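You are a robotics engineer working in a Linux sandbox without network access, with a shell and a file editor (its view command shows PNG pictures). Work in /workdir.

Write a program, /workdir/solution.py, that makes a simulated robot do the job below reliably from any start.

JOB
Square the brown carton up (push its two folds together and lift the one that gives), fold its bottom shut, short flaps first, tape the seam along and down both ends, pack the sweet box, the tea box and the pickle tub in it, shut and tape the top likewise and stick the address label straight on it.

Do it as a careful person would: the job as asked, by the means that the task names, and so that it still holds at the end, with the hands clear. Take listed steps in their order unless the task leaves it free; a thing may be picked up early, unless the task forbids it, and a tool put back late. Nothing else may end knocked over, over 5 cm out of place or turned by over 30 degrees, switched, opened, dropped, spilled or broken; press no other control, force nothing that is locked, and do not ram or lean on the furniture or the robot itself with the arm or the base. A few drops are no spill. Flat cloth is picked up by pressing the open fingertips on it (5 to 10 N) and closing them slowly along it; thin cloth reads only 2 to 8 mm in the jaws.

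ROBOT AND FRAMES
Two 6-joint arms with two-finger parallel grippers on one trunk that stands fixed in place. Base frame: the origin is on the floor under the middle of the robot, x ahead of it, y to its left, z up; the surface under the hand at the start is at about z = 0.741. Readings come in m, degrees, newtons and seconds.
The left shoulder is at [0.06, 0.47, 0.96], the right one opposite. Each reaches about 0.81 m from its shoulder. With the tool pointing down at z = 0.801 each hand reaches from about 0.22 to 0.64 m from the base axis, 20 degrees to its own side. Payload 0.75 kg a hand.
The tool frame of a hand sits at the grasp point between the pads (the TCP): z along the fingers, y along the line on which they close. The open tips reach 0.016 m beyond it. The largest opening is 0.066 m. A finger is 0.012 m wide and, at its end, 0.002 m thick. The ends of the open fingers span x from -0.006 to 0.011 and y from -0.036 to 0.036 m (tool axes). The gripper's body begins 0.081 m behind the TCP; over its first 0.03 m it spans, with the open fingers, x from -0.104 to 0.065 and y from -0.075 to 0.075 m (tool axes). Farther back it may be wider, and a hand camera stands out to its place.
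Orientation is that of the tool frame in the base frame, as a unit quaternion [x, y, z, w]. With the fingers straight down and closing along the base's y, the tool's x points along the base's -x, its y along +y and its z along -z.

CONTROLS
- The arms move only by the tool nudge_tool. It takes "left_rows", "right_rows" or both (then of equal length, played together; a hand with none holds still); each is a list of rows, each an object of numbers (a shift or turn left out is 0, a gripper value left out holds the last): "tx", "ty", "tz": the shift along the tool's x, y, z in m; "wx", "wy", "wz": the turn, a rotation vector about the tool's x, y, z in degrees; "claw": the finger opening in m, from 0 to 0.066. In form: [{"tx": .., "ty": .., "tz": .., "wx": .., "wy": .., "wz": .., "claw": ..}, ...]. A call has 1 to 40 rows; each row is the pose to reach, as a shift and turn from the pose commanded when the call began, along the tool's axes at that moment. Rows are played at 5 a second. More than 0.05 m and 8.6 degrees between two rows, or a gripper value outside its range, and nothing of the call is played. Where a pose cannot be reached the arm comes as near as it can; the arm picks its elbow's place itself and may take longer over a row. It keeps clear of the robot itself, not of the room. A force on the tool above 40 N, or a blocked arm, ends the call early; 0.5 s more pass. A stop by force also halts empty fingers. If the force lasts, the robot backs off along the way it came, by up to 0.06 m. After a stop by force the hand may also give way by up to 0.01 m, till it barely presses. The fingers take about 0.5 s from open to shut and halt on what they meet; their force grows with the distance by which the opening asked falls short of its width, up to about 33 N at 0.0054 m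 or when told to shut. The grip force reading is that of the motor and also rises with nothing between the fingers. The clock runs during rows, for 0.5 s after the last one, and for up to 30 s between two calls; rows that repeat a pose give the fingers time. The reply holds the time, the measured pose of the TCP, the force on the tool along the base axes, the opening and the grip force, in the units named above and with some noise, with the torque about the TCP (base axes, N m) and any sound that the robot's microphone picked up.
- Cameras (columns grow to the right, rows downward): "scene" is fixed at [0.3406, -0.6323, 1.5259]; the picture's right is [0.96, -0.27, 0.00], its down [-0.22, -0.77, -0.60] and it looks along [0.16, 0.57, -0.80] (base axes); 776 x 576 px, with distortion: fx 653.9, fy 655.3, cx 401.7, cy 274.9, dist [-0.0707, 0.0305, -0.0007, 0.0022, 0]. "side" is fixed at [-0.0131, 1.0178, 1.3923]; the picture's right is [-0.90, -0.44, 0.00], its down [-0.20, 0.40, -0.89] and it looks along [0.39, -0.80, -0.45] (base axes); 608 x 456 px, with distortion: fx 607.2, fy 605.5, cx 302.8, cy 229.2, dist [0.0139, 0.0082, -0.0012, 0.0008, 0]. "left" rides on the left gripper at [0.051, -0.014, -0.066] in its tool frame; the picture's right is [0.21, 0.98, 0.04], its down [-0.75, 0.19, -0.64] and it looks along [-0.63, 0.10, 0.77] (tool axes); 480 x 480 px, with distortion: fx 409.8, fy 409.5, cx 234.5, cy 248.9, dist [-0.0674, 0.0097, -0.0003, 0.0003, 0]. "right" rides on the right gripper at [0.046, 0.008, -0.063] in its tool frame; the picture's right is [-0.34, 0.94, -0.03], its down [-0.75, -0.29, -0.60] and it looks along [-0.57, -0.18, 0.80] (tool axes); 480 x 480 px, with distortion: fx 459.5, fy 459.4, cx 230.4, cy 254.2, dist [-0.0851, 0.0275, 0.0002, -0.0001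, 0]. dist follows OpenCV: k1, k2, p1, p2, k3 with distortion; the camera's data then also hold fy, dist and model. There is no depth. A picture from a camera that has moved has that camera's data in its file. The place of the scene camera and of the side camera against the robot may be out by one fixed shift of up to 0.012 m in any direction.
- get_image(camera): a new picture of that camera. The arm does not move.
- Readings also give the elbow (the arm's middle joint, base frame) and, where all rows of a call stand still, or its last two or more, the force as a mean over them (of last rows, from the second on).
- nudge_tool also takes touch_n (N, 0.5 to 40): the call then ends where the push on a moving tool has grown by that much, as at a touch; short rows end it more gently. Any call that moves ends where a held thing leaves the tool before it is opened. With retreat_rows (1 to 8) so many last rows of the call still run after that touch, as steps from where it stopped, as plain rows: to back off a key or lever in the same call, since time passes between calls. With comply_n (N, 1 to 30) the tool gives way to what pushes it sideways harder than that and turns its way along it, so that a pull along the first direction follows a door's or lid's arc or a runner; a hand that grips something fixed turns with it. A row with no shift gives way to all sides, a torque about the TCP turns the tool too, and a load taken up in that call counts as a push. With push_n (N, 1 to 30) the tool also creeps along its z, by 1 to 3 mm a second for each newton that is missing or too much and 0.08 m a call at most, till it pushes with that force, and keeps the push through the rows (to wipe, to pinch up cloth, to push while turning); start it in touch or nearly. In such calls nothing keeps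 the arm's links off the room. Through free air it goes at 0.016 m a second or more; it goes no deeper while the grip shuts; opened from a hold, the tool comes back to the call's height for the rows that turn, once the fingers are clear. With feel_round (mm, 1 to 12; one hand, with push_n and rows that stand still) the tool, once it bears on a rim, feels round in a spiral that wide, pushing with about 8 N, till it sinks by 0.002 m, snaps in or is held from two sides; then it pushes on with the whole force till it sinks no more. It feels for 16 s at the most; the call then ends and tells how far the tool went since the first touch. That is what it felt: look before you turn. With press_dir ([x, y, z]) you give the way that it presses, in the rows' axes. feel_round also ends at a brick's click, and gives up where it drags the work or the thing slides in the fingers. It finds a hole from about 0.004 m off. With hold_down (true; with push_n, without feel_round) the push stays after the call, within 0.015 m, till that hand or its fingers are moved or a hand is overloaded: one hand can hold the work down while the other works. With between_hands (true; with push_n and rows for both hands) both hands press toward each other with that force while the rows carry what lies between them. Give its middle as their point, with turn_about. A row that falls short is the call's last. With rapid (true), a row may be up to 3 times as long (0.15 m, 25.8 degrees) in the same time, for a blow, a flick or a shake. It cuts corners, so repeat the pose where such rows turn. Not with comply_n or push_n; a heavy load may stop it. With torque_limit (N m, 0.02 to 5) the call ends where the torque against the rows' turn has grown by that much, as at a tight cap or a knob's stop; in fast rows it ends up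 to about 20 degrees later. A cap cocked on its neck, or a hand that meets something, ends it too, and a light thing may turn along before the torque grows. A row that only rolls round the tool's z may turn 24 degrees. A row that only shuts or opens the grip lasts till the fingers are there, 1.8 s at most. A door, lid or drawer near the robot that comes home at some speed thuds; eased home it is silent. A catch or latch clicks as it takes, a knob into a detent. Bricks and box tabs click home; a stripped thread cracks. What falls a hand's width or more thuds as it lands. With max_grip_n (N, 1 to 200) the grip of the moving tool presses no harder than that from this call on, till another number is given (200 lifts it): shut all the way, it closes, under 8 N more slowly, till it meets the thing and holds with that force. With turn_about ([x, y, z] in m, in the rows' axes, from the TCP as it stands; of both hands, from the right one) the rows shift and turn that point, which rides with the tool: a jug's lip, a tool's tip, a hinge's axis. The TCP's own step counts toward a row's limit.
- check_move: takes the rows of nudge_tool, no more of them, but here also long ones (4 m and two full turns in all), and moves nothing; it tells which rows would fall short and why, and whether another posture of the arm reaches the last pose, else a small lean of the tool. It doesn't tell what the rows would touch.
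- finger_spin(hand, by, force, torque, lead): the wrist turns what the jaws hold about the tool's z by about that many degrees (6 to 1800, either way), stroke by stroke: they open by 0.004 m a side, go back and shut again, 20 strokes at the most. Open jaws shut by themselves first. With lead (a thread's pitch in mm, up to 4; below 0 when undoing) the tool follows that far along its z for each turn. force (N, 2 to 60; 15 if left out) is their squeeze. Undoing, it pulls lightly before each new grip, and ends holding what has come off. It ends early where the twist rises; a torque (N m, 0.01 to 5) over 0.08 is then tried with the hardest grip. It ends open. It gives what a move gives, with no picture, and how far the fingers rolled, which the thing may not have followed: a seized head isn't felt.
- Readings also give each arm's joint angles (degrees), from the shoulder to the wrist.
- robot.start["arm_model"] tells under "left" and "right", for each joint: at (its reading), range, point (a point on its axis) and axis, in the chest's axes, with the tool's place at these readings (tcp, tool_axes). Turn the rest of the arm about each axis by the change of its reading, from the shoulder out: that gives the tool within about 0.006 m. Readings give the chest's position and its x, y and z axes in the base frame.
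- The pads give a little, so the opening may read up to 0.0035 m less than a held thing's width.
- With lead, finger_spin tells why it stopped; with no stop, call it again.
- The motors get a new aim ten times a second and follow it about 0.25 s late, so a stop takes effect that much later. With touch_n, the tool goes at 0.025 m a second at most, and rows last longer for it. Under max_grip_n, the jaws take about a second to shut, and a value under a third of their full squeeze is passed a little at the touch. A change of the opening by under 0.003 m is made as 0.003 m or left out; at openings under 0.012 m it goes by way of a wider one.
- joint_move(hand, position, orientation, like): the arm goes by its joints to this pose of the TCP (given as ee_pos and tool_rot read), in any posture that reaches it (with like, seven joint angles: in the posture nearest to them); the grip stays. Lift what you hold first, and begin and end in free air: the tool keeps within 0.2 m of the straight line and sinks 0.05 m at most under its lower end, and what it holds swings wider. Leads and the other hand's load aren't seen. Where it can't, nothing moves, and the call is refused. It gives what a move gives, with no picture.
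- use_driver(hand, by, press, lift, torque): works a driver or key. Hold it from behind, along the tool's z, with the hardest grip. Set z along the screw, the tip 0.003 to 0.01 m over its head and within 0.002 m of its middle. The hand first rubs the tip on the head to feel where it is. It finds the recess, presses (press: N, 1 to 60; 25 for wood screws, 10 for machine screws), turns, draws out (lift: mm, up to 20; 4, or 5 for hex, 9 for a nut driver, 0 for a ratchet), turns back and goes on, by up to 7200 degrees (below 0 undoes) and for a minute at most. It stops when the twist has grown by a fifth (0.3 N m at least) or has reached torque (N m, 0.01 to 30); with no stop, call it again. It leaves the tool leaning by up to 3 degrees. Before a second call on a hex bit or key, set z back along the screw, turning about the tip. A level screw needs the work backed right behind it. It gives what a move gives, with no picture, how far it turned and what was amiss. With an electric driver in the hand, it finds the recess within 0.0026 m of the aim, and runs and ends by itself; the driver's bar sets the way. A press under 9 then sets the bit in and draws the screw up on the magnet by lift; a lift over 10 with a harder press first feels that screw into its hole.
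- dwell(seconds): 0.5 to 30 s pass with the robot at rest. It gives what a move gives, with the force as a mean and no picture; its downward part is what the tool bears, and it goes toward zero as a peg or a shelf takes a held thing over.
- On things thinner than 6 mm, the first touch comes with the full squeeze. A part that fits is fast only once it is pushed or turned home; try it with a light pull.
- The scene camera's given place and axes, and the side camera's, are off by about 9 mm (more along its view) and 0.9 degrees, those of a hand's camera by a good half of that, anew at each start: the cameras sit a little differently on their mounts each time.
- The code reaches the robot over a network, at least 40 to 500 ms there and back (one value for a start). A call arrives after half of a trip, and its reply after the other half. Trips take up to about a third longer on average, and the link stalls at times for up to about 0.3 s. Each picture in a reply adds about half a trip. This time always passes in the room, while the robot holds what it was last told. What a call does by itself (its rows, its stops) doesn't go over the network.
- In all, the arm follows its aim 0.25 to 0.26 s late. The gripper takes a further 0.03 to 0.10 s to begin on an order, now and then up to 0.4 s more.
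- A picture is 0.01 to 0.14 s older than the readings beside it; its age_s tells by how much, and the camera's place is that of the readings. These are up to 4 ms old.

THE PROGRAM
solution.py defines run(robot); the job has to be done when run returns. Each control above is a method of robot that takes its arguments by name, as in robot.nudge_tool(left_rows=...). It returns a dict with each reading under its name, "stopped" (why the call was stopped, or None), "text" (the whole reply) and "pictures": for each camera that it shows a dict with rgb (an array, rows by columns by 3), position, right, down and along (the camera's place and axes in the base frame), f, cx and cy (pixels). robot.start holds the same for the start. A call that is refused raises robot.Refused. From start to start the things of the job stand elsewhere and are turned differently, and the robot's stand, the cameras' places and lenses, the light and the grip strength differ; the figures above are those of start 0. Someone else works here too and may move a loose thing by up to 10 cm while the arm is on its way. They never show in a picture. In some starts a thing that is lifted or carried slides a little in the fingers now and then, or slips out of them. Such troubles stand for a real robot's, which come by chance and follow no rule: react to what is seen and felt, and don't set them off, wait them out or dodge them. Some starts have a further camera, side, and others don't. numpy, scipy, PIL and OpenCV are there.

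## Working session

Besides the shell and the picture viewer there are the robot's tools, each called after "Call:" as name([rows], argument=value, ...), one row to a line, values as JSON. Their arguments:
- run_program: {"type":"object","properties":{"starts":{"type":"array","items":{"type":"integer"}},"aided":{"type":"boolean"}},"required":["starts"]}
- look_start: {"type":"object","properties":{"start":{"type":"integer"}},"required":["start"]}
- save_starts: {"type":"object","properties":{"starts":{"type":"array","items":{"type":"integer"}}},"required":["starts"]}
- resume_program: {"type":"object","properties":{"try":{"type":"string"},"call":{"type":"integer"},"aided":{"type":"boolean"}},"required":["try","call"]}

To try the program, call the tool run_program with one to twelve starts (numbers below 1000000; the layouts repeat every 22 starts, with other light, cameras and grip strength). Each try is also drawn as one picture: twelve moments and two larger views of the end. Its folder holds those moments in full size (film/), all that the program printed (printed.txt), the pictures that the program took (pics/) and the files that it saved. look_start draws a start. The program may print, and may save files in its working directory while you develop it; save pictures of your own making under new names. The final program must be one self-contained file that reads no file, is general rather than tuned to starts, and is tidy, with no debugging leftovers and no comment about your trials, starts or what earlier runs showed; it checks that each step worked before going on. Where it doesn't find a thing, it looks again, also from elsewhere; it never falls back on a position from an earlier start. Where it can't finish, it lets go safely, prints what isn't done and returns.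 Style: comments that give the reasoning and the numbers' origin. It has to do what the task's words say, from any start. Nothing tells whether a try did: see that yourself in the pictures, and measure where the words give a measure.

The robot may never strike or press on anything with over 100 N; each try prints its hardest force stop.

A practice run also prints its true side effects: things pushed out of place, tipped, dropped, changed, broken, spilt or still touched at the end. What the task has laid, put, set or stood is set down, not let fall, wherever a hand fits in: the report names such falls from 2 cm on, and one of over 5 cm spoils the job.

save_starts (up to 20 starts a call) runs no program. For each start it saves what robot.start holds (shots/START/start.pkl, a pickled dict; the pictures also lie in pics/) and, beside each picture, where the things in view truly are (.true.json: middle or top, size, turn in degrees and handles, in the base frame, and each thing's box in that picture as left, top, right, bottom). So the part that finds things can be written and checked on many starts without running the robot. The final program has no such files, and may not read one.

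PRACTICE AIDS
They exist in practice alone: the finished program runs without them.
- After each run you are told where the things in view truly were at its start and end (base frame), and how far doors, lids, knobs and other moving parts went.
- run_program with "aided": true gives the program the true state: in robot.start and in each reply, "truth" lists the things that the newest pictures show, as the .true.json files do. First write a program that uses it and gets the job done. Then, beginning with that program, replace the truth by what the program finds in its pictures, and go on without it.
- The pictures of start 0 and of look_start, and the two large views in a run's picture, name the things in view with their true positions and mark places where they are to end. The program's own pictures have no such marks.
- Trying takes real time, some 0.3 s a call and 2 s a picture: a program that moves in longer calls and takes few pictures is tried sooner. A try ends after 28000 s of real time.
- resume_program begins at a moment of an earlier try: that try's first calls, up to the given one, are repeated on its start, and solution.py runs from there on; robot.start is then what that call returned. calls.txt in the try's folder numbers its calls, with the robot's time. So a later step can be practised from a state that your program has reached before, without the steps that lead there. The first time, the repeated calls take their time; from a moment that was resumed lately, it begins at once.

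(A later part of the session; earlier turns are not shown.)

```bash
cd /workdir && cat src/f_moves.py src/g_plan.py
```

```text
# ======================================================================== the moves

CARD = ('carton',)
FRONT_TIP, REAR_TIP = np.array([.010, 0, .0155]), np.array([-.001, 0, .0155])     # corners of the fingers' ends


def lifted(pose, height):
    return pose.shifted(UP * height)


def outer_tip(R, outward):
    """The end of that open finger which lies toward `outward`."""
    return TIP + EY * OPEN / 2 * np.sign(R[:, 1] @ outward)


# ------------------------------------------------------------------------ squaring up

FLAT_MIDDLE = Pose((WIDTH / 2, 0, -BOARD))


def sliding(flat, spot):
    """The flat carton's poses on its way to lie with its middle on the spot."""
    return [(flat.pose @ FLAT_MIDDLE).toward(spot, t) @ FLAT_MIDDLE.inv() for t in np.linspace(0, 1, 5)]


def lies_at(flat, spot):
    here = flat.pose @ FLAT_MIDDLE
    return norm(spot.p - here.p) < .015 and spot.angle_to(here) < 5


def dragging(flat, spot, hand):
    """Fingertips, pressed on both ends of the flat carton, take it along."""
    options = []
    for across, dip, roll in itertools.product((0, -.1, .1), (80, 70, 62, 55), (180, 90, -90)):
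        points = [pose @ [WIDTH / 2 - SIDE[hand] * .155, across, .005] for pose in sliding(flat, spot)]
        way = [with_tip(point, pointing(point - shoulder(hand), dip, roll)) for point in points]
        options.append((abs(across) * .05 - dip * 4e-4, [lifted(way[0], .035), *way, lifted(way[-1], .035)]))
    return Move(hand, 0., options, CARD, ['table'])


def stopping(flat):
    """The left fingertips stand on the table before the left fold; if the hand has to swerve, only one of them meets it."""
    along, options = unit(level(flat.pose.R[:, 0])), []
    for dip, swerve, (roll, tip) in itertools.product((68, 60, 54), (0, 25, -25), ((0, FRONT_TIP), (180, REAR_TIP))):
        R = pointing(rot(UP, swerve) @ along, dip, roll)
        stop = with_tip(flat.edge(0) - BOARD * along + .001 * UP, R, tip + (outer_tip(R, along) - TIP) * bool(swerve))
        options.append(((68 - dip) * 5e-4 + abs(swerve) * 4e-4, [lifted(stop, .04), stop]))
    return Move('left', OPEN, options, CARD, ['table'])


GIVING = ((2, 16), (8, 16), (16, 15), (26, 10), (38, 6), (50, 4), (60, 4))       # the corner, and the push on the fold there


def popping(flat):
    """The right fingertips push the right fold toward the left one and take it up in its arc."""
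    along = unit(level(flat.pose.R[:, 0]))
    folds = [flat.at(flat.pose, corner).edge(2) - BOARD * along for corner, _ in GIVING]
    options = []
    for dip, roll, tip in ((76, 0, FRONT_TIP), (68, 0, FRONT_TIP), (82, 0, FRONT_TIP), (73, 180, REAR_TIP), (62, 180, REAR_TIP)):
        way = [with_tip(fold, pointing(-along, dip, roll), tip) for fold in [folds[0] + .022 * along, *folds]]
        options.append((abs(dip - 76) * 4e-4 + roll * 2e-5, [lifted(way[0], .03), *way], tip))
    return Move('right', OPEN, options, CARD, ['table'])


def bent(spot, corner):
    """The standing tube with that corner, its diagonal from fold to fold kept along the spot's x."""
    skew = azimuth([LENGTH + WIDTH * cosd(corner), WIDTH * sind(corner)])
    return standing(spot @ placed((np.interp(corner, [33, 93], [.05, 0]), 0, .006), -skew), corner)


def holding_tube(spot, roll, slant):
    """The right hand's hold on the back bottom flap, in that flap's axes. It slants so as to reach farther."""
    flap = bent(spot, 33).flap(BACK, BOTTOM)
    return flap.inv() @ Pose(flap @ [0, .063, 0], pointing(-flap.R[:, 2], 90, roll) @ rot(EY, -slant * np.sign(roll)))


def raising(lying, spot):
    """The right hand takes the upper bottom flap of the lying tube, stands the tube up and follows its bending."""
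    options = []
    for roll, slant, dip in itertools.product((90, -90), (35, 50, 20, 0), (35, 45, 55, 65)):
        hold = holding_tube(spot, roll, slant)
        ends = [bent(spot, corner).flap(BACK, BOTTOM) @ hold for corner in (33, 60, 90, 120, 150)]
        way = []
        if lying:
            # The gripper is too wide to come level to a flap so near the table.
            take = Pose(lying.flap(BACK, BOTTOM) @ [0, .063, -.003], pointing(lying.pose.R[:, 1], dip, roll) @ rot(EY, -slant * np.sign(roll)))
            shift = ends[0].p + .014 * UP - take.p
            way = [take.shifted(-.035 * lying.pose.R[:, 1])] + [
                Pose(take.p + shift * [t, t, sind(90 * t)], take.toward(ends[0], t).R) for t in np.linspace(0, 1, 6)]
        options.append((abs(slant - 35) * 3e-4 + (dip - 35) * 8e-4, way + ends, hold))
    return Move('right', .04, options, CARD)


def pushing_wall(tube, dip, roll, gap=0.):
    """Shut fingers on the left wall, near the left fold, pointing at the other fold but for 15 degrees."""
    return with_tip(tube.wall(LEFT) @ [.05, -.015, -BOARD - gap], pointing(rot(UP, -15) @ (tube.edge(2) - tube.edge(0)), dip, roll))


def bending(spot, tube=None):
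    options = []
    for dip, roll in itertools.product((14, 25), (0, 180)):
        first = pushing_wall(tube or bent(spot, 33), dip, roll, .02)
        options.append((dip * 2e-4 + roll * 1e-5, [first] + [pushing_wall(bent(spot, c), dip, roll) for c in (60, 90, 120, 150)], (dip, roll)))
    return Move('left', 0., options, CARD)


def carrying(carton, goal, hand, walls, lift):
    """A hand takes the open carton by the upright flap of one of these walls and sets it down as `goal`."""
    options = []
    for (k, wall), roll, slant in itertools.product(enumerate(walls), (90, -90), (0, 20, -20)):
        flap = carton.flap(wall, carton.upper)
        take = Pose(flap @ [0, .058, 0], pointing(flap.R[:, 2], 90, roll) @ rot(EY, slant))
        leave = goal.pose @ carton.pose.inv() @ take
        options.append((k * .004 + abs(slant) * 2e-4,
                        [lifted(take, .045), take, lifted(take, lift), lifted(leave, lift), leave, lifted(leave, .045)]))
    return Move(hand, .03, options, CARD)


# ------------------------------------------------------------------------ folding flaps
# A flap is named by `side`, the unit vector from the lid's middle to its wall, in the lid's axes.

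FOLD = np.arange(0, 91, 10.)
SPRING = 42.                # degrees by which a crease springs back


def is_short(side):
    return abs(side[0]) > .5


def on_flap(lid, side, angle, out, along=0.):
    """The point on the flap's outer face that lies `out` from its crease."""
    crease = side * (LENGTH + BOARD) / 2 - UP * BOARD + EY * along if is_short(side) else side * (WIDTH + BOARD) / 2 + EX * along
    return lid @ (crease + out * (cosd(angle) * UP - sind(angle) * side) + BOARD / 2 * (cosd(angle) * side + sind(angle) * UP))


def folding_force(lid, side, angle, out, rest=0.):
    """What bends the flap so far. A short crease gives at 0.3 to 0.4 N m: after 10 degrees when new, later once it has been bent."""
    torque = (.3 + .1 * abs(angle) / 90) * (1 if is_short(side) else LENGTH / WIDTH)
    share = np.clip((angle - rest) / (SPRING + 10 if abs(rest) > 15 else 10), -1, 1)
    return -torque * share / out * lid.R @ (cosd(angle) * side + sind(angle) * UP)


def creasing(lid):
    """The left hand folds the near short flap of the tube that the right hand holds. Its two fingers square the tube."""
    options = []
    for dip, roll in itertools.product((32, 40), (0, 180)):
        way = [with_tip(on_flap(lid, -EX, f, np.interp(f, [0, 90], [.058, .052]), .027), pointing(lid.R[:, 0], dip, roll)) for f in FOLD]
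        options.append((dip * 3e-4, [way[0].shifted(-.045 * lid.R[:, 0]), *way]))
    return Move('left', OPEN, options, CARD)


def near_short(lid):
    options = []
    for dip, swerve in itertools.product((35, 42), (0, -12)):
        way = [with_tip(on_flap(lid, -EX, f, .052, -.008), lid.R @ pointing(heading(swerve), dip, 180), FRONT_TIP - .002 * EX) for f in FOLD]
        options.append((dip * 4e-4 - swerve * 4e-4, [way[0].shifted(-.025 * lid.R[:, 0]), *way]))
    return Move('left', .03, options, CARD)


def far_short(lid):
    """One open finger draws the far short flap down; then each finger stands on one of the short flaps."""
    options = []
    for dip, swerve in itertools.product((76, 70, 64), (0, 10, -10)):
        R = lid.R @ pointing(heading(90 + swerve), dip)
        way = [with_tip(on_flap(lid, EX, f, np.interp(f, [0, 90], [.062, .069]), -.016 + (76 - dip) * .001), R, outer_tip(R, lid.R[:, 0]))
               for f in FOLD[:-1]]
        span = with_tip(lid @ [0, -.016 + (76 - dip) * .0005, -BOARD / 2], R)
        options.append(((76 - dip) * 8e-4 + abs(swerve) * 4e-4, [way[0].shifted(lid.R @ [.02, 0, .04]), *way, span]))
    return Move('right', OPEN, options, CARD)


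def long_fold(rest):
    """Angles and distances from the crease at which to push a long flap. While it leans outward, only its edge can be reached."""
    angles = np.linspace(min(rest, 0), 90, 12)
    return list(zip(angles, np.interp(angles, [-25, 0, 40, 90], [.07, .06, .06, .054])))


def far_long(lid, rest):
    options = []
    for dip, swerve in itertools.product((58, 52), (0, -10)):
        way = [with_tip(on_flap(lid, EY, f, out, -.075) + lid.R[:, 1] * np.interp(f, [-45, 0], [.009, 0]),
                        lid.R @ pointing(heading(swerve - 20 * cosd(max(f, 0))), dip - 12 * cosd(max(f, 0)), 180), FRONT_TIP)
               for f, out in long_fold(rest)]
        options.append(((58 - dip) * 1e-3 - swerve * 6e-4, [way[0].shifted(.022 * lid.R[:, 1]), *way]))
    return Move('left', 0., options, CARD)


def near_long(lid, rest):
    options = []
    for along, dip, swerve, roll in itertools.product((-.04, -.02, 0), (62, 52), (0, 15), (0, 180)):
        way = [with_tip(on_flap(lid, -EY, f, max(out, .06), along) - lid.R[:, 1] * np.interp(f, [-45, 0], [.006, 0]),
                        lid.R @ pointing(heading(90 + swerve), np.interp(f, [-45, 0, 90], [35, dip - 10, dip]), roll)) for f, out in long_fold(rest)]
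        options.append((along * .2 - dip * 2e-4 + swerve * 2e-4, [way[0].shifted(-.022 * lid.R[:, 1]), *way]))
    return Move('right', 0., options, CARD)


SPLAY = np.arange(20, -81, -10.)


def splayed(spot):
    carton = standing(spot, upper=TOP)
    carton.flaps.update({(FRONT, TOP): -45., (BACK, TOP): -45.})
    return carton


def splaying(lid, hand):
    """Shut fingers hook a long flap outward."""
    side, options = EY * SIDE[hand], []
    for swerve, dip, roll in itertools.product((0, 20, 40, -20), (68, 58), (0, 180)):
        R = lid.R @ pointing(rot(UP, swerve * SIDE[hand]) @ -side, dip, roll)
        way = [with_tip(on_flap(lid, side, f, .058) - .006 * lid.R @ (cosd(f) * side + sind(f) * UP), R) for f in SPLAY]
        options.append((abs(swerve) * 1e-4 + roll * 1e-5 - dip * 5e-4, [lifted(way[0], .05), *way]))
    return Move(hand, 0., options, CARD)


def pressing_lid(lid, hand, x, y, opening, dips):
    """Both fingertips on the shut lid, from the hand's own side."""
    presses = [(abs(swerve) * 1e-4 + roll * 2e-5 + k * .003,
                with_tip(lid @ [x, y, BOARD / 2], lid.R @ pointing(heading(SIDE[hand] * (swerve - 90)), dip, roll)))
               for swerve in (0, 20, 40, -20) for roll in (0, 180) for k, dip in enumerate(dips)]
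    return Move(hand, opening, [(cost, [lifted(press, .035), press]) for cost, press in presses], CARD)


# ------------------------------------------------------------------------ taping

# In the gun's axes: the middle of its roller, and the hand's hold. The hand slants along the
# handle, so that the gun's half kilogram cannot turn it between the pads.
ROLLER, ROLLER_RADIUS = np.array([.140, -.049, .029]), .012
GUN_HOLD = Pose((-.036, -.017, .029), pointing(EX, 46))
END = LENGTH / 2 + BOARD            # outside of an end wall, along the seam
WALL, ROOF = END + ROLLER_RADIUS, BOARD / 2 + ROLLER_RADIUS     # the roller's middle when it runs on an end wall, and on the lid
TAIL = .048                         # the leaflet shows the tape about 5 cm down the ends


def taking_gun(gun):
    """Where the wrist cannot turn to the handle's heading, the closing jaws turn the gun the rest of the way."""
    holds = [(abs(turn) * 1e-3, (gun.pose @ GUN_HOLD).turned(UP, turn, gun.pose @ GUN_HOLD.p)) for turn in (0, 5, -5, 10, -10, 15, -15, 20, -20)]
    return Move('right', .04, [(cost, [lifted(hold.back(.07), .05), hold.back(.04), hold, lifted(hold.back(.03), .04)]) for cost, hold in holds], touches=['tape gun', 'table'], least=-.003)


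def rolling(lid, x, z, slope):
    """The hand's pose with the roller at (x, z) over the seam. At slope 0 the gun points along the seam, at 90 down."""
    R = axes_zx(-lid.R[:, 1], lid.R @ [cosd(slope), 0, -sind(slope)])
    return Pose(lid @ [x, 0, z] - R @ ROLLER, R) @ GUN_HOLD


def taping(lid, gun):
    options = [((108 - far) * 4e-4 + (near - 25) * 8e-4, [rolling(lid, *at) for at in (
        (WALL + .02, -TAIL, far), (WALL, -TAIL, far), (WALL, 0, far), (END, ROOF, 85), (.04, ROOF, 85), (-.078, ROOF, 60), (-END, ROOF, 38),
        (-WALL, 0, near), (-WALL, -TAIL, near), (-WALL, -TAIL, 55), (-WALL - .03, -.04, 55))], far, near)
        for far in (108, 100, 94) for near in (25, 32)]
    return Move('right', .022, options, CARD, load=gun.boxes(GUN_HOLD.inv()))


def steadying(lid):
    return pressing_lid(lid, 'left', 0, .055, .05, (52, 45))


# ------------------------------------------------------------------------ turning over

def turning(start, goal, hand):
    """The hands squeeze the long walls, lift the carton, roll it over and set it down.

    The shut left fingers are only a pivot. The open right ones turn the carton, and they
    hold it by friction only while they stand nearly square to the wall.
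    """
    below, above = start.lid.shifted(-UP * (CREASE[FRONT] + .01)), goal.lid.shifted(-UP * (CREASE[FRONT] - .01))
    high = below.toward(above, .5)
    high = lifted(high, below.p[2] + .085 - high.p[2])
    stages = ([(below, 0, 10), (lifted(below, .03), 0, 4)] + [(high, roll, 0) for roll in range(0, 181, 15)]
              + [(lifted(above, .05), 180, 0), (lifted(above, .012), 180, 8), (lifted(above, -.002), 180, 10)])
    if hand == 'left':
        manners = [((swerve + dip) * 5e-4, [pointing(heading(swerve - 90), dip, 180)] * len(stages)) for swerve in (18, 30, 42) for dip in (18, 28)]
    else:
        manners = [(abs(first) * 2e-4, [rot(EX, -dip) @ rot(EY, first + way_round * roll) @ pointing(EY, 0) for _, roll, dip in stages])
                   for way_round in (1, -1) for first in (0, 20, -20)]
    options = []
    for cost, turns in manners:
        way = [with_tip(axle @ (EY * SIDE[hand] * (WIDTH / 2 + BOARD + .001)), axle.R @ R) for (axle, _, _), R in zip(stages, turns)]
        options.append((cost, [way[0].back(.025), *way, way[-1].back(.025)], [-SIDE[hand] * axle.R[:, 1] for axle, _, _ in stages]))
    return Move(hand, 0. if hand == 'left' else OPEN, options, CARD)


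# ------------------------------------------------------------------------ goods and label

GENTLE = 10.                            # N: holds the goods, and light cartons bear it
TAKING_DIPS = (75, 62, 50, 40)          # the flatter the hand, the farther it reaches


def good_hold(good, dip):
    """The hand's hold in the axes of a packet or tub: across its width, the camera toward the arm."""
    return with_tip(UP * (good.size[2] - .019) + EX * .012 * cosd(dip), pointing(EX, dip, 180))


def alike(good, pose):
    """All poses in which the thing looks as it does in this one."""
    return [pose @ placed((0, 0, 0), turn) for turn in np.arange(0, 360, good.period)]


def taking(good, pose, hand, dip):
    """The hand comes from a little way back, where its camera sees the whole thing."""
    holds = [same @ good_hold(good, dip) for same in alike(good, pose)]
    ways = [[lifted(hold, .07).shifted(.04 * level(hold.R[:, 0] - hold.R[:, 2])), lifted(hold, .03), hold] for hold in holds]
    return Move(hand, OPEN, [(0, way) for way in ways], [good.name], ['table'], least=0.)


def packing(lid, good, place, dips=(78, 72, 66)):
    """Place -1 and 1 are the carton's ends, 0 its middle. The goods go along the right wall, which leaves room for the camera.

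    The gripper is nearly as wide as the carton is long, so it leans to set a packet down at an end, on its inner edge first.
    """
    options = []
    for dip, play, lean in itertools.product(dips, (.007, .016, .028), (20, 24) if place else (0,)):
        floor = lid @ [place * (.038 + good.size[1] / 2), (good.size[0] - WIDTH) / 2 + play, BOARD * (.5 + abs(place)) - 2 * CREASE[FRONT]]
        low = (placed(floor, azimuth(-lid.R[:, 1])) @ good_hold(good, dip)).turned(lid.R[:, 1], -place * lean, floor - lid.R[:, 0] * place * good.size[1] / 2)
        over = low.shifted(lid.R @ [-place * .012, .006, .06])
        options.append((lean * 2e-4 - dip * 2e-4, [over.shifted(lid.R @ [-place * .02, .02, .13]), over, low], dip))
    return Move('left', good.size[1], options, [good.name], ['table'], least=0.)


PINCH = .016            # how far the fingers reach over the label's free end
LABEL_SIDE = .03        # the leaflet shows it beside the seam, lengthwise


def label_axes(pitch, swerve, roll):
    """Tool axes, in the label's, with the jaws' faces parallel to its width."""
    return rot(EY, pitch) @ pointing(heading(swerve), 0, roll)


def taking_label(label, hand):
    """The jaws close on the label's free end, from above and below, and peel it off backward and upward."""
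    options = []
    for pitch, swerve, roll in itertools.product((15, 25), range(-60, 61, 15), (90, -90)):
        pinch = label.pose @ with_tip(np.array([PINCH - label.size[0] / 2, 0, label.size[2]]), label_axes(pitch, swerve, roll))
        out = -label.pose.R[:, 0]
        options.append((pitch * 3e-4 + abs(swerve) * 4e-4, [pinch.shifted(.025 * out), pinch, pinch.shifted(.03 * out + .04 * UP)], swerve, roll))
    return Move(hand, .024, options, touches=[label.name])


def laying_label(lid, hand, swerve, roll):
    """The label's far end touches down first; the hand then swings down about it."""
    options = [(abs(pitch - 30) * 4e-4, [lid @ with_tip(np.array([.057 - .096 * cosd(up), LABEL_SIDE, .004 + .096 * sind(up) + over]), label_axes(pitch, swerve, roll))
                                         for up, over in ((43, .04), (43, 0), (33, 0), (23, 0), (13, 0), (3, 0))]) for pitch in (30, 36)]
    return Move(hand, 0., options, touches=CARD)


# ======================================================================== where to work

class Plan:
    """The spots on the table at which the stages of the job are within reach and have room.

    The goods do not count as obstacles: those that are in the way are put aside.
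    """

    def __init__(self, bench):
        self.bench, self.body = bench, bench.body
        self.loose = [*CARD, *(good.name for good in bench.goods)]
        self.swept = []             # boxes that the hands and the carton will pass through

    def spots(self, x, y, yaw, spans=(.12, .2, 30)):
        """Spots round the given one, the nearest first; a turn of 7.5 degrees counts as 2 cm."""
        steps = np.array([.02, .02, 7.5])
        grid = itertools.product(*(range(-n, n + 1) for n in np.round(spans / steps).astype(int)))
        return [placed((x + dx, y + dy, self.bench.height), yaw + turn) for dx, dy, turn in sorted(grid, key=norm) * steps]

    def stands_free(self, boxes, overhang, gap):
        points = np.concatenate([box.skin(.04) for box in boxes])
        return ((self.bench.table.inv() @ points)[:, 0].min() > -overhang
                and self.body.solids(without=['table', *self.loose]).distance(points).min() > gap)

    def trial(self, cartons, moves, overhang, gap):
        """What is swept if the carton takes these shapes and the hands make these moves; None where they cannot."""
        swept = [box for carton in cartons for box in carton.boxes()]
        if not self.stands_free(swept, overhang, gap):
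            return None
        self.body.things['carton'] = swept
        try:
            paths = [(move, self.body.choose(move, self.loose[1:], alone=True, enough=.006)[0]) for move in moves]
        except Failed:
            return None
        return lambda: swept + [box for move, path in paths for q in path for box in
                                arm_boxes(move.hand, q, move.opening) + [b.moved(chain(move.hand, q)[0]) for b in move.load]]

    def find(self, what, spots, cartons, moves, overhang=-.012, gap=.012):
        """The first spot that will do, if possible also when the carton comes to stand a little off it."""
        fallback = []
        for spot in spots:
            swept = self.trial(cartons(spot), moves(spot), overhang, gap)
            if swept:
                slips = [placed(shift, 0) @ spot @ placed((0, 0, 0), turn) for shift, turn in (((.01, .01, 0), 4), ((.01, -.01, 0), -4), ((-.012, 0, 0), 0))]
                count = sum(bool(self.trial(cartons(spot), moves(slip), overhang, gap)) for slip in slips)
                fallback.append((count, spot, swept))
                if count == len(slips) or len(fallback) == 12:
                    break
        if not fallback:
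            raise Failed(f'there is no room on the table to {what}')
        _, spot, swept = max(fallback, key=lambda found: found[0])
        self.swept += swept()
        return spot

    def shutting(self, lid, rest):
        yield far_short(lid)
        yield steadying(lid)
        yield taping(lid, self.bench.gun)
        yield from (near_short(lid), far_long(lid, rest), near_long(lid, rest))

    def make(self):
        bench, flat = self.bench, self.bench.carton
        x = max(.4, (bench.table @ [0, -bench.table.p[1], 0])[0] + .14)
        self.bottom = self.find('shut the bottom', self.spots(x, -.06, -25), lambda s: [standing(s)], lambda s: self.shutting(standing(s).lid, 0))

        def squaring(spot):
            yield creasing(bent(spot, 90).lid)
            yield from (raising(None, spot), bending(spot), carrying(bent(spot, 90), standing(self.bottom), 'right', (FRONT, BACK), .014))

        self.bend = self.find('square the carton', self.spots(x, -.06, -65), lambda s: [bent(s, c) for c in (33, 90, 135)], squaring, .02)

        def opening(spot):
            lying = flat.at(spot @ FLAT_MIDDLE.inv())
            yield from (popping(lying), stopping(lying), raising(flat.at(lying.pose, 20), self.bend))
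            yield from (dragging(flat, spot, hand) for hand in SIDE if not lies_at(flat, spot))

        self.flat = self.find('open the carton', [flat.pose @ FLAT_MIDDLE] + self.spots(x + .04, -.16, -72),
                              lambda s: [flat.at(pose) for pose in sliding(flat, s)[2:]], opening, .07, .002)

        def finishing(spot):
            lid = standing(spot, upper=TOP).lid
            yield from self.shutting(lid, -45)
            yield taking_label(bench.label, 'left')

        self.top = self.find('shut the top', self.spots(x, -.04, -25), lambda s: [standing(s, upper=TOP)],
                             finishing)

        def filling(spot):
            carton = standing(spot, upper=TOP)
            yield from (packing(carton.lid, good, place) for good, place in zip(bench.goods, (1, -1, 0)))
            yield from (splaying(carton.lid, hand) for hand in SIDE)
            yield from (turning(standing(self.bottom), carton, hand) for hand in SIDE)
            yield carrying(carton, standing(self.top, upper=TOP), 'left', (LEFT,), 0)

        self.fill = self.find('fill the carton', self.spots(*self.top.p[:2], azimuth(self.top.R[:, 0])), lambda s: [splayed(s)], filling, .035, .008)
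        bench.enter_carton(flat)
        self.keep_out = Solids([b for b in self.swept if b.pose.p[2] - np.abs(b.pose.R[2]) @ b.half < bench.height + .07])
```

```bash
cd /workdir && cat src/b_arm.py src/c_things.py
```

```text
# ======================================================================== moving

SAG = np.radians([0, .16, .13, 1., .15, 0])       # how far the soft joints yield, per N m
GIVE = np.radians([.67, .3, .23, .8, .26, 1.])    # the same under a push, which the motors do not offset
ROW_KEYS = ('tx', 'ty', 'tz', 'wx', 'wy', 'wz')


class Arm:
    """One arm's state. Poses are true ones: the readings, corrected by `errors`."""

    def __init__(self, hand):
        self.hand = hand
        # Joint offsets (6, rad), shift and tilt of the arm's foot (3 + 3), and of its camera (3 + 3).
        self.errors = np.zeros(18)
        self.drag = np.zeros(6)         # -1..1: which way each joint's friction last held it back
        self.trim = np.zeros(3)         # added to the aim where the hand came to rest beside it
        self.idle = True                # it may be moved out of the other arm's way
        self.carry(False)

    def carry(self, holding, load=(), weight=(0., TIP)):
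        """Note what the hand holds: its boxes, and its weight (N) with the point where that acts, in tool axes."""
        self.holding, self.load, self.weight = holding, load, weight

    def foot(self):
        base = shoulder(self.hand)
        return Pose(base + self.errors[6:9], from_vec(self.errors[9:12])) @ Pose(-base)

    def pose_at(self, q):
        return self.foot() @ chain(self.hand, q + self.errors[:6])[0]

    def solve(self, pose, flip):
        q = inverse(self.hand, self.foot().inv() @ pose, flip)
        return None if q is None else q - self.errors[:6]

    def read(self, reply):
        self.q = np.radians(np.delete(reply[self.hand + '_joint angles'], 2))
        self.reading = Pose(reply[self.hand + '_ee_pos'], chain(self.hand, self.q)[0].R)
        self.force = np.array(reply.get(self.hand + '_mean force', reply[self.hand + '_ft_force']))
        self.width = reply[self.hand + '_width']

    @property
    def pose(self):
        # The position is read more finely than the joint angles are.
        return self.pose_at(self.q).shifted(self.reading.p - chain(self.hand, self.q)[0].p)

    def order_for(self, q, ease=1.):
        """The pose to order so that the joints, which sag and stick, come to rest at q."""
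        self.drag = ease * np.clip(self.drag + np.degrees(q - self.aim_q) / .4, -1, 1)
        self.aim_q = q
        torque = gravity_torques(self.hand, q)
        friction = np.radians([.2, .12 + .064 * abs(torque[1]), .36, .16, .14, .24])
        lift = GIVE * push_torques(self.hand, q, self.weight[0] * UP, self.weight[1])
        return chain(self.hand, q - SAG * torque + lift + self.drag * friction)[0]

    @property
    def flipped(self):
        return self.aim_q[4] + self.errors[4] < 0

    def pressing(self, pose, force, at=TIP):
        """The aim under which the soft arm stays at `pose` while its point `at` exerts `force`."""
        q = self.solve(pose, self.flipped)
        if q is None:
            raise Failed(f'the {self.hand} arm does not reach')
        return self.pose_at(q + GIVE * push_torques(self.hand, q, force, at))

    def take_stock(self):
        """After a stop the robot orders the pose that it measures, and sags from there."""
        self.aim, self.aim_q, self.drag, self.trim = self.pose, self.q, np.zeros(6), np.zeros(3)
        self.order = self.order_for(self.q)

    def follow(self, poses, flip):
        """Joint angles along the poses in one posture, or None where it does not reach them smoothly."""
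        path = []
        for pose in poses:
            q = self.solve(pose, flip)
            # A straight wrist or elbow is avoided: there a small step needs a large turn of the joints.
            if q is None or (q < JOINT_LOW + .05).any() or (q > JOINT_HIGH - .05).any() or abs(q[4]) < .12 or q[2] < .5:
                return None
            if path and np.abs(q - path[-1]).max() > .9:
                return None
            path.append(q)

    def clearance(self, q, opening, solids, finger_solids=None, load=None):
        """The least gap between the arm and the solids. The fingers may be given solids of their own."""
        tool, joints, _ = chain(self.hand, q + self.errors[:6])
        tool = self.foot() @ tool
        links = link_points(joints)
        gaps = solids.distance(np.concatenate([links, tool @ BODY_POINTS]))
        gaps[:len(links)] -= LINK_RADIUS
        near = finger_points(round(opening, 3))
        if load is not None:
            near = np.concatenate([near, load])
        return float(min(gaps.min(), (finger_solids or solids).distance(tool @ near).min()))

    def boxes(self, q=None, opening=None):
        q = self.q if q is None else q
        own = arm_boxes(self.hand, q + self.errors[:6], self.width if opening is None else opening)
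        return [b.moved(self.foot()) for b in own] + [b.moved(self.pose_at(q)) for b in self.load]


class Body:
    """Both arms: straight moves by rows, and moves by the joints round what is in the way."""

    def __init__(self, robot):
        self.robot = robot
        self.left, self.right = self.arms = Arm('left'), Arm('right')
        self.things = {}                # name: boxes of all that the arms have to keep clear of
        self.scene_errors = np.zeros(6)     # shift and tilt of the scene camera
        self.chance = np.random.default_rng(0)
        self.heard = ''                 # the sounds since this was last emptied
        self.note(robot.start)
        for arm in self.arms:
            arm.take_stock()

    def note(self, reply):
        self.reply = reply
        self.heard += str(reply.get('heard') or '')
        for arm in self.arms:
            arm.read(reply)
            if reply.get('stopped'):
                arm.take_stock()
        return not reply.get('stopped')

    def other(self, arm):
        return self.right if arm is self.left else self.left

    def solids(self, arm=None, without=(), extra=()):
        """What stands in the room; for an arm, the other arm as well."""
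        boxes = TRUNK + [b for name, bs in self.things.items() if name not in without for b in bs] + list(extra)
        return Solids(boxes + (self.other(arm).boxes() if arm else []))

    def play(self, rows, claws, ease=1., **options):
        """Play one pose a row for each arm in `rows`. False if the robot stopped early."""
        first, count = 0, len(next(iter(rows.values())))
        while first < count:
            angles = {arm: [arm.solve(pose.shifted(arm.trim), arm.flipped)
                            for pose in poses[first:first + 40]] for arm, poses in rows.items()}
            if any(q is None or (q < JOINT_LOW).any() or (q > JOINT_HIGH).any() for path in angles.values() for q in path):
                raise Failed('an arm does not reach')
            call = {}
            for arm, path in angles.items():
                start = arm.order.inv()
                steps = [start @ arm.order_for(q, ease) for q in path]
                arm.order, arm.aim = arm.order @ steps[-1], rows[arm][first + len(path) - 1]
                call[arm.hand + '_rows'] = [
                    dict(zip(ROW_KEYS, [*s.p.tolist(), *np.degrees(to_vec(s.R)).tolist()])) for s in steps]
                if claws.get(arm) is not None:
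                    for row, claw in zip(call[arm.hand + '_rows'], np.broadcast_to(claws[arm], count)[first:]):
                        row['claw'] = float(claw)
            if self.note(self.robot.nudge_tool(**call, **options)):
                first += 40
                continue
            # Card that slides off both fingers is reported as lost even if the hand only pushed it.
            stop = re.search(r'in row (\d+) \((\w+) hand\): the held thing left', self.reply['stopped'])
            if not stop or getattr(self, stop[2]).holding:
                return False
            first += int(stop[1])
            self.move_both({arm: [poses[first - 1]] for arm, poses in rows.items()}, rest=0)
        return True

    def move(self, arm, poses, step=.025, turn=7., rest=1, claw=None, **options):
        """Go straight through the poses. `rest` rows at the end let the lagging arm arrive."""
        poses = between([arm.aim] + (poses if isinstance(poses, list) else [poses]), step, turn)[1:]
        return self.play({arm: poses + poses[-1:] * rest}, {arm: claw}, **options)

    def move_both(self, ways, step=.025, turn=7., rest=1, **options):
        """As move, for both arms in step; `ways` gives each as many poses."""
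        rows = {arm: [arm.aim] for arm in ways}
        for goals in zip(*ways.values()):
            pairs = [(rows[arm][-1], goal) for arm, goal in zip(ways, goals)]
            n = max(len(between(pair, step, turn)) - 1 for pair in pairs)
            for arm, (a, b) in zip(ways, pairs):
                rows[arm] += [a.toward(b, k / n) for k in range(1, n + 1)]
        return self.play({arm: r[1:] + r[-1:] * rest for arm, r in rows.items()}, {}, **options)

    def grip(self, arm, opening, **options):
        self.move(arm, arm.aim, rest=3, claw=opening, **options)
        return arm.width

    def settle(self, *arms):
        """Take out most of what the hands, in free air, still lie off their aims."""
        for arm in arms:
            arm.trim = np.clip(arm.trim + .75 * (arm.aim.p - arm.pose.p), -.012, .012)
        self.move_both({arm: [arm.aim] for arm in arms})

    def creep(self, arm, goal, stages=3):
        """Go straight to the goal in stages, and before each take out what the hand lies beside its line."""
        start, way = arm.aim, unit(goal.p - arm.aim.p)
        for k in range(1, stages + 1):
            off = arm.aim.p - arm.pose.p
            arm.trim = np.clip(arm.trim + .75 * (off - way * (off @ way)), -.012, .012)
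            if not self.move(arm, start.toward(goal, k / stages), step=.008):
                return False
        return True

    def wait(self, seconds):
        self.note(self.robot.dwell(seconds=seconds))

    def route(self, arm, goal, margin):
        """Joint angles to pass on the way to `goal`: none, or the shortest free one of many random detours."""
        solids, load, start = self.solids(arm), skin_of(arm.load), arm.q
        lever = np.array([.6, .6, .45, .2, .25, .14]) + (.1 if arm.load else 0)    # metres swept per radian

        def gap(q):
            return arm.clearance(q, arm.width, solids, load=load)

        ends = [(q, gap(q) - .002) for q in (start, goal)]

        def free(a, b):
            n = int(norm((b - a) * lever) / .02) + 2
            for k in sorted(range(1, n + 1), key=lambda k: -(k & -k)):      # coarse steps first
                q = a + (b - a) * k / n
                # The ends may lie nearer to things than the margin; it grows with the way from them.
                if gap(q) < min(margin, *(g + .12 * norm((q - end) * lever) for end, g in ends)):
                    return False
            return True

        def detour(q):
            return np.clip(q + self.chance.normal([0, -.3, -.1, 0, 0, 0], [.3, .25, .3, .4, .4, .4]) * self.chance.uniform(.2, 1.5),
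                           JOINT_LOW + .1, JOINT_HIGH - .1)

        if free(start, goal):
            return []
        for count in (40, 200, 600):
            ways = [[detour(start + (goal - start) * self.chance.random())] for _ in range(count)]
            ways += [[detour(start), detour(goal)] for _ in range(count)]
            ways = [w for w in ways if all(q[2] > .5 and abs(q[4]) > .1 and chain(arm.hand, q)[1][3, 0] > .1 for q in w)]
            for way in sorted(ways, key=lambda w: np.linalg.norm(np.diff([start, *w, goal], axis=0) * lever, axis=1).sum()):
                if all(free(a, b) for a, b in zip([start, *way], [*way, goal])):
                    return way
        raise NoRoom(f'no free way for the {arm.hand} arm')

    def go(self, arm, goal, margin=.03):
        """Move by the joints, through free air, to the joint angles `goal`."""
        arm.trim = np.zeros(3)
        for q in self.route(arm, goal, margin) + [goal]:
            self.swing(arm, q)

    def swing(self, arm, q, depth=0):
        start = arm.aim_q = arm.q
        order = arm.order_for(q)
        try:
            reply = self.robot.joint_move(hand=arm.hand, position=order.p.tolist(), like=np.insert(np.degrees(q), 2, 0).tolist(),
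                                          orientation=Rotation.from_matrix(order.R).as_quat().tolist())
        except self.robot.Refused as refusal:
            # joint_move refuses ways that bulge or sink much; their halves do so less.
            if depth == 3:
                raise Failed(f'the {arm.hand} arm cannot go on: {refusal}')
            self.swing(arm, (start + q) / 2, depth + 1)
            self.swing(arm, q, depth + 1)
            return
        arm.aim, arm.order = arm.pose_at(q), order
        if not self.note(reply):
            raise Failed(f'the {arm.hand} arm was stopped on its way')

    def park(self, arm):
        """Fold the arm up over its own side of the trunk, out of the other's way."""
        self.go(arm, np.radians([5, -35, 105, 0, 85, 0]))
        arm.idle = True

    def choose(self, move, ignored=(), alone=False, enough=.02):
        """The best option of a move that the arm can follow, as (joint angles, poses, ...).

        Costs count in metres of clearance, and more clearance than `enough` earns nothing.
        """
        arm, best, best_score = getattr(self, move.hand), None, -np.inf
        solids = [self.solids(None if alone else arm, (*ignored, *move.ignores, *more)) for more in ((), move.touches)]
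        load = skin_of(move.load)
        for option in sorted(move.options, key=lambda o: o[0]):
            if enough - option[0] <= best_score:
                break
            poses = between(option[1], .04, 12.)
            for flip in (False, True):
                path = arm.follow(poses, flip)
                if path is None:
                    continue
                cost = option[0] + .0005 * np.abs(path[0] - arm.q).max() + .02 * max(0., .45 - np.abs(path[:, 4]).min())
                gap = enough
                for q in path[::-1]:
                    gap = min(gap, arm.clearance(q, move.opening, *solids, load))
                    if gap < move.least or gap - cost <= best_score:
                        break
                else:
                    best, best_score = (path, *option[1:]), gap - cost
        if best is None:
            raise NoRoom(f'the {arm.hand} arm finds no room for its move')
        return best

    def begin(self, move, margin=.025, alone=False):
        """Bring the hand, opened as the move needs it, to where the move begins. Gives (poses, ...)."""
        arm = getattr(self, move.hand)
        other = self.other(arm)
        path, *chosen = self.choose(move, alone=alone or other.idle)
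        if other.idle:
            passing = [*np.linspace(arm.q, path[0], 12), *path]
            if min(arm.clearance(q, OPEN, Solids(other.boxes()), load=skin_of(arm.load)) for q in passing) < .05:
                self.park(other)
        if not arm.holding and abs(arm.width - move.opening) > .003:
            self.grip(arm, move.opening)
        self.go(arm, path[0], margin)
        arm.idle = False
        return chosen


class Move:
    """The ways in which a hand can do something, as options of (cost, poses, ...).

    The whole arm may come near the things that it `ignores`; the fingers and their load may
    also come near those that it `touches`. To all else the gap is to be `least` or more.
    """

    def __init__(self, hand, opening, options, ignores=(), touches=(), load=(), least=.003):
        self.hand, self.opening, self.options = hand, opening, options
        self.ignores, self.touches, self.load, self.least = ignores, touches, load, least


# ======================================================================== the things

# The carton is a stock size: inside length and width, board, flap length, gap beside a flap.
LENGTH, WIDTH, BOARD, FLAP, SLOT = .21, .15, .004, .075, .0035
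FRONT, RIGHT, BACK, LEFT = range(4)
BOTTOM, TOP = -1, 1
SPAN = (LENGTH, WIDTH, LENGTH, WIDTH)
CREASE = (.0505, .0465, .0505, .0465)       # from mid-height; the short flaps fold under the long ones
LID = CREASE[FRONT] + BOARD / 2             # outside of the shut top or bottom


class Carton:
    """The carton's shape. Its pose is in the middle of the front wall's inside, the wall that
    lies on the table at first: x to the right, y to the carton's top, z into the carton."""

    def __init__(self, pose, corner=2.):
        self.pose, self.corner = pose, corner           # corner: 2 degrees when flat, 90 when square
        self.flaps = {(k, end): 0. for k in range(4) for end in (BOTTOM, TOP)}

    def edge(self, k):
        """The middle of the crease at which wall k begins."""
        side = WIDTH * np.array([cosd(self.corner), 0, sind(self.corner)])
        return self.pose @ (EX * LENGTH * (.5 if k % 4 in (1, 2) else -.5) + side * (k % 4 > 1))

    @property
    def middle(self):
        return (self.edge(0) + self.edge(2)) / 2

    def wall(self, k):
        """x along the wall, y to the top, z inward."""
        a, b, y = self.edge(k), self.edge(k + 1), self.pose.R[:, 1]
        x = unit(b - a)
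        z = np.cross(x, y)
        return Pose((a + b) / 2 - z * BOARD / 2, np.column_stack([x, y, z]))

    def flap(self, k, end, angle=None):
        """x along the crease, y from there along the flap, z to its inner side."""
        angle = self.flaps[k, end] if angle is None else angle
        return self.wall(k) @ Pose((0, end * CREASE[k], 0), np.diag([end, end, 1.]) @ rot(EX, angle))

    def wall_box(self, k):
        return Box(self.wall(k), (-SPAN[k] / 2, SPAN[k] / 2), (-CREASE[k], CREASE[k]), (-BOARD / 2, BOARD / 2))

    def flap_box(self, k, end, angle=None):
        return Box(self.flap(k, end, angle), (SLOT - SPAN[k] / 2, SPAN[k] / 2 - SLOT), (0, FLAP), (-BOARD / 2, BOARD / 2))

    def boxes(self, without=()):
        return ([self.wall_box(k) for k in range(4) if k not in without]
                + [self.flap_box(*key) for key in self.flaps if key not in without])

    def at(self, pose, corner=None):
        moved = Carton(pose, corner or self.corner)
        moved.flaps = dict(self.flaps)
        return moved

    @property
    def upper(self):
        return TOP if self.pose.R[2, 1] > 0 else BOTTOM

    def facing(self, direction):
        """The upper flap on that side."""
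        return min(range(4), key=lambda k: self.wall(k).R[:, 2] @ direction), self.upper

    @property
    def lid(self):
        """In the middle between the upper creases, x along the seam and away from the left arm."""
        return placed(self.middle + UP * CREASE[FRONT], wrap(azimuth(self.pose.R[:, 0]) + 60, 180) - 60)


def standing(spot, corner=90., upper=BOTTOM):
    """The carton on its open top flaps or on its shut bottom, with its middle over the spot and its seam along the spot's x."""
    along = spot.R[:, 0]
    carton = Carton(Pose(R=np.column_stack([along, upper * UP, np.cross(along, upper * UP)])), corner)
    carton.pose = carton.pose.shifted(spot.p + UP * (LID if upper == TOP else CREASE[FRONT] + FLAP) - carton.middle)
    if upper == TOP:
        carton.flaps.update({(k, BOTTOM): 90. for k in range(4)})
    return carton


def block(x, y, z):
    return np.array(list(itertools.product(x, y, z)))


def disc(centre, radius):
    return np.array([centre + radius * heading(a) for a in range(0, 360, 12)])


def drum(pose, radius, z):
    """A cylinder as four boxes."""
    return [Box(pose @ placed((0, 0, 0), a), (-.96 * radius, .96 * radius), (-.38 * radius, .38 * radius), z) for a in (0, 45, 90, 135)]


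class Thing:
    """A loose thing, known by its colour. Its pose lies on the table under its middle."""

    period = 360.               # the turn after which it looks the same
    size_doubt = .003           # how far its size may be from the usual one
    roughness = .0028           # and its outline from the simple shape

    def __init__(self, name, colour, size):
        self.name, self.colour, self.size, self.pose = name, colour, np.array(size), None
        self.area = size[0] * size[1]

    def boxes(self, pose=None):
        x, y, z = self.size
        return [Box(pose or self.pose, (-x / 2, x / 2), (-y / 2, y / 2), (0, z))]


class Packet(Thing):
    period = 180.

    def corners(self, size):
        return block((-.5, .5), (-.5, .5), (0, 1)) * size


class Tub(Thing):
    period = 30.

    def corners(self, size):
        return np.concatenate([disc(UP * size[2] * h, size[0] * r) for h, r in ((0, .45), (.75, .5), (1, .5))])

    def boxes(self, pose=None):
        return drum(pose or self.pose, self.size[0] / 2, (0, self.size[2]))


class Label(Thing):
    """The label on its feeder; x points from its free end to the feeder's back."""

    period, size_doubt = 180., .0003

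    def corners(self, size):
        return block((-.5, .5), (-.5, .5), (1,)) * size

    def boxes(self, pose=None):
        return [Box(pose or self.pose, (-.035, .087), (-.061, .061), (0, self.size[2])),
                Box(pose or self.pose, (-.057, 0), (-.038, .038), self.size[2] + np.array([-.002, 0]))]


class Gun(Thing):
    """The tape gun, lying on its side; x runs from the handle to the nose. Its red parts are the hub and the handle."""

    roughness = .0036

    def corners(self, size):
        return np.concatenate([disc(np.array([.037, .0095, .056]), .037), block((-.153, -.03), (-.026, -.008), (.016, .043))])

    def boxes(self, pose=None):
        pose = pose or self.pose
        return [Box(pose, (-.153, -.02), (-.027, -.007), (.012, .046)), Box(pose, (.09, .153), (-.062, .02), (0, .058)),
                *drum(pose @ Pose((.037, .0095, 0)), .055, (0, .055))]


def leaflet_sheet(x):
    """An A3 sheet that leans back, given by the middle and the heading of its lower edge, and the table's height."""
    return [Box(Pose((x[0], x[1], x[3]), rot(UP, x[2]) @ rot(EY, -62)), (0, .297), (-.21, .21), (0, .001))]


def table_top(x):
    """Given by its near left corner, the heading of its left edge and its height."""
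    return [Box(placed((x[0], x[1], x[3]), x[2]), (0, .6), (-1.15, 0), (-.001, 0))]
```

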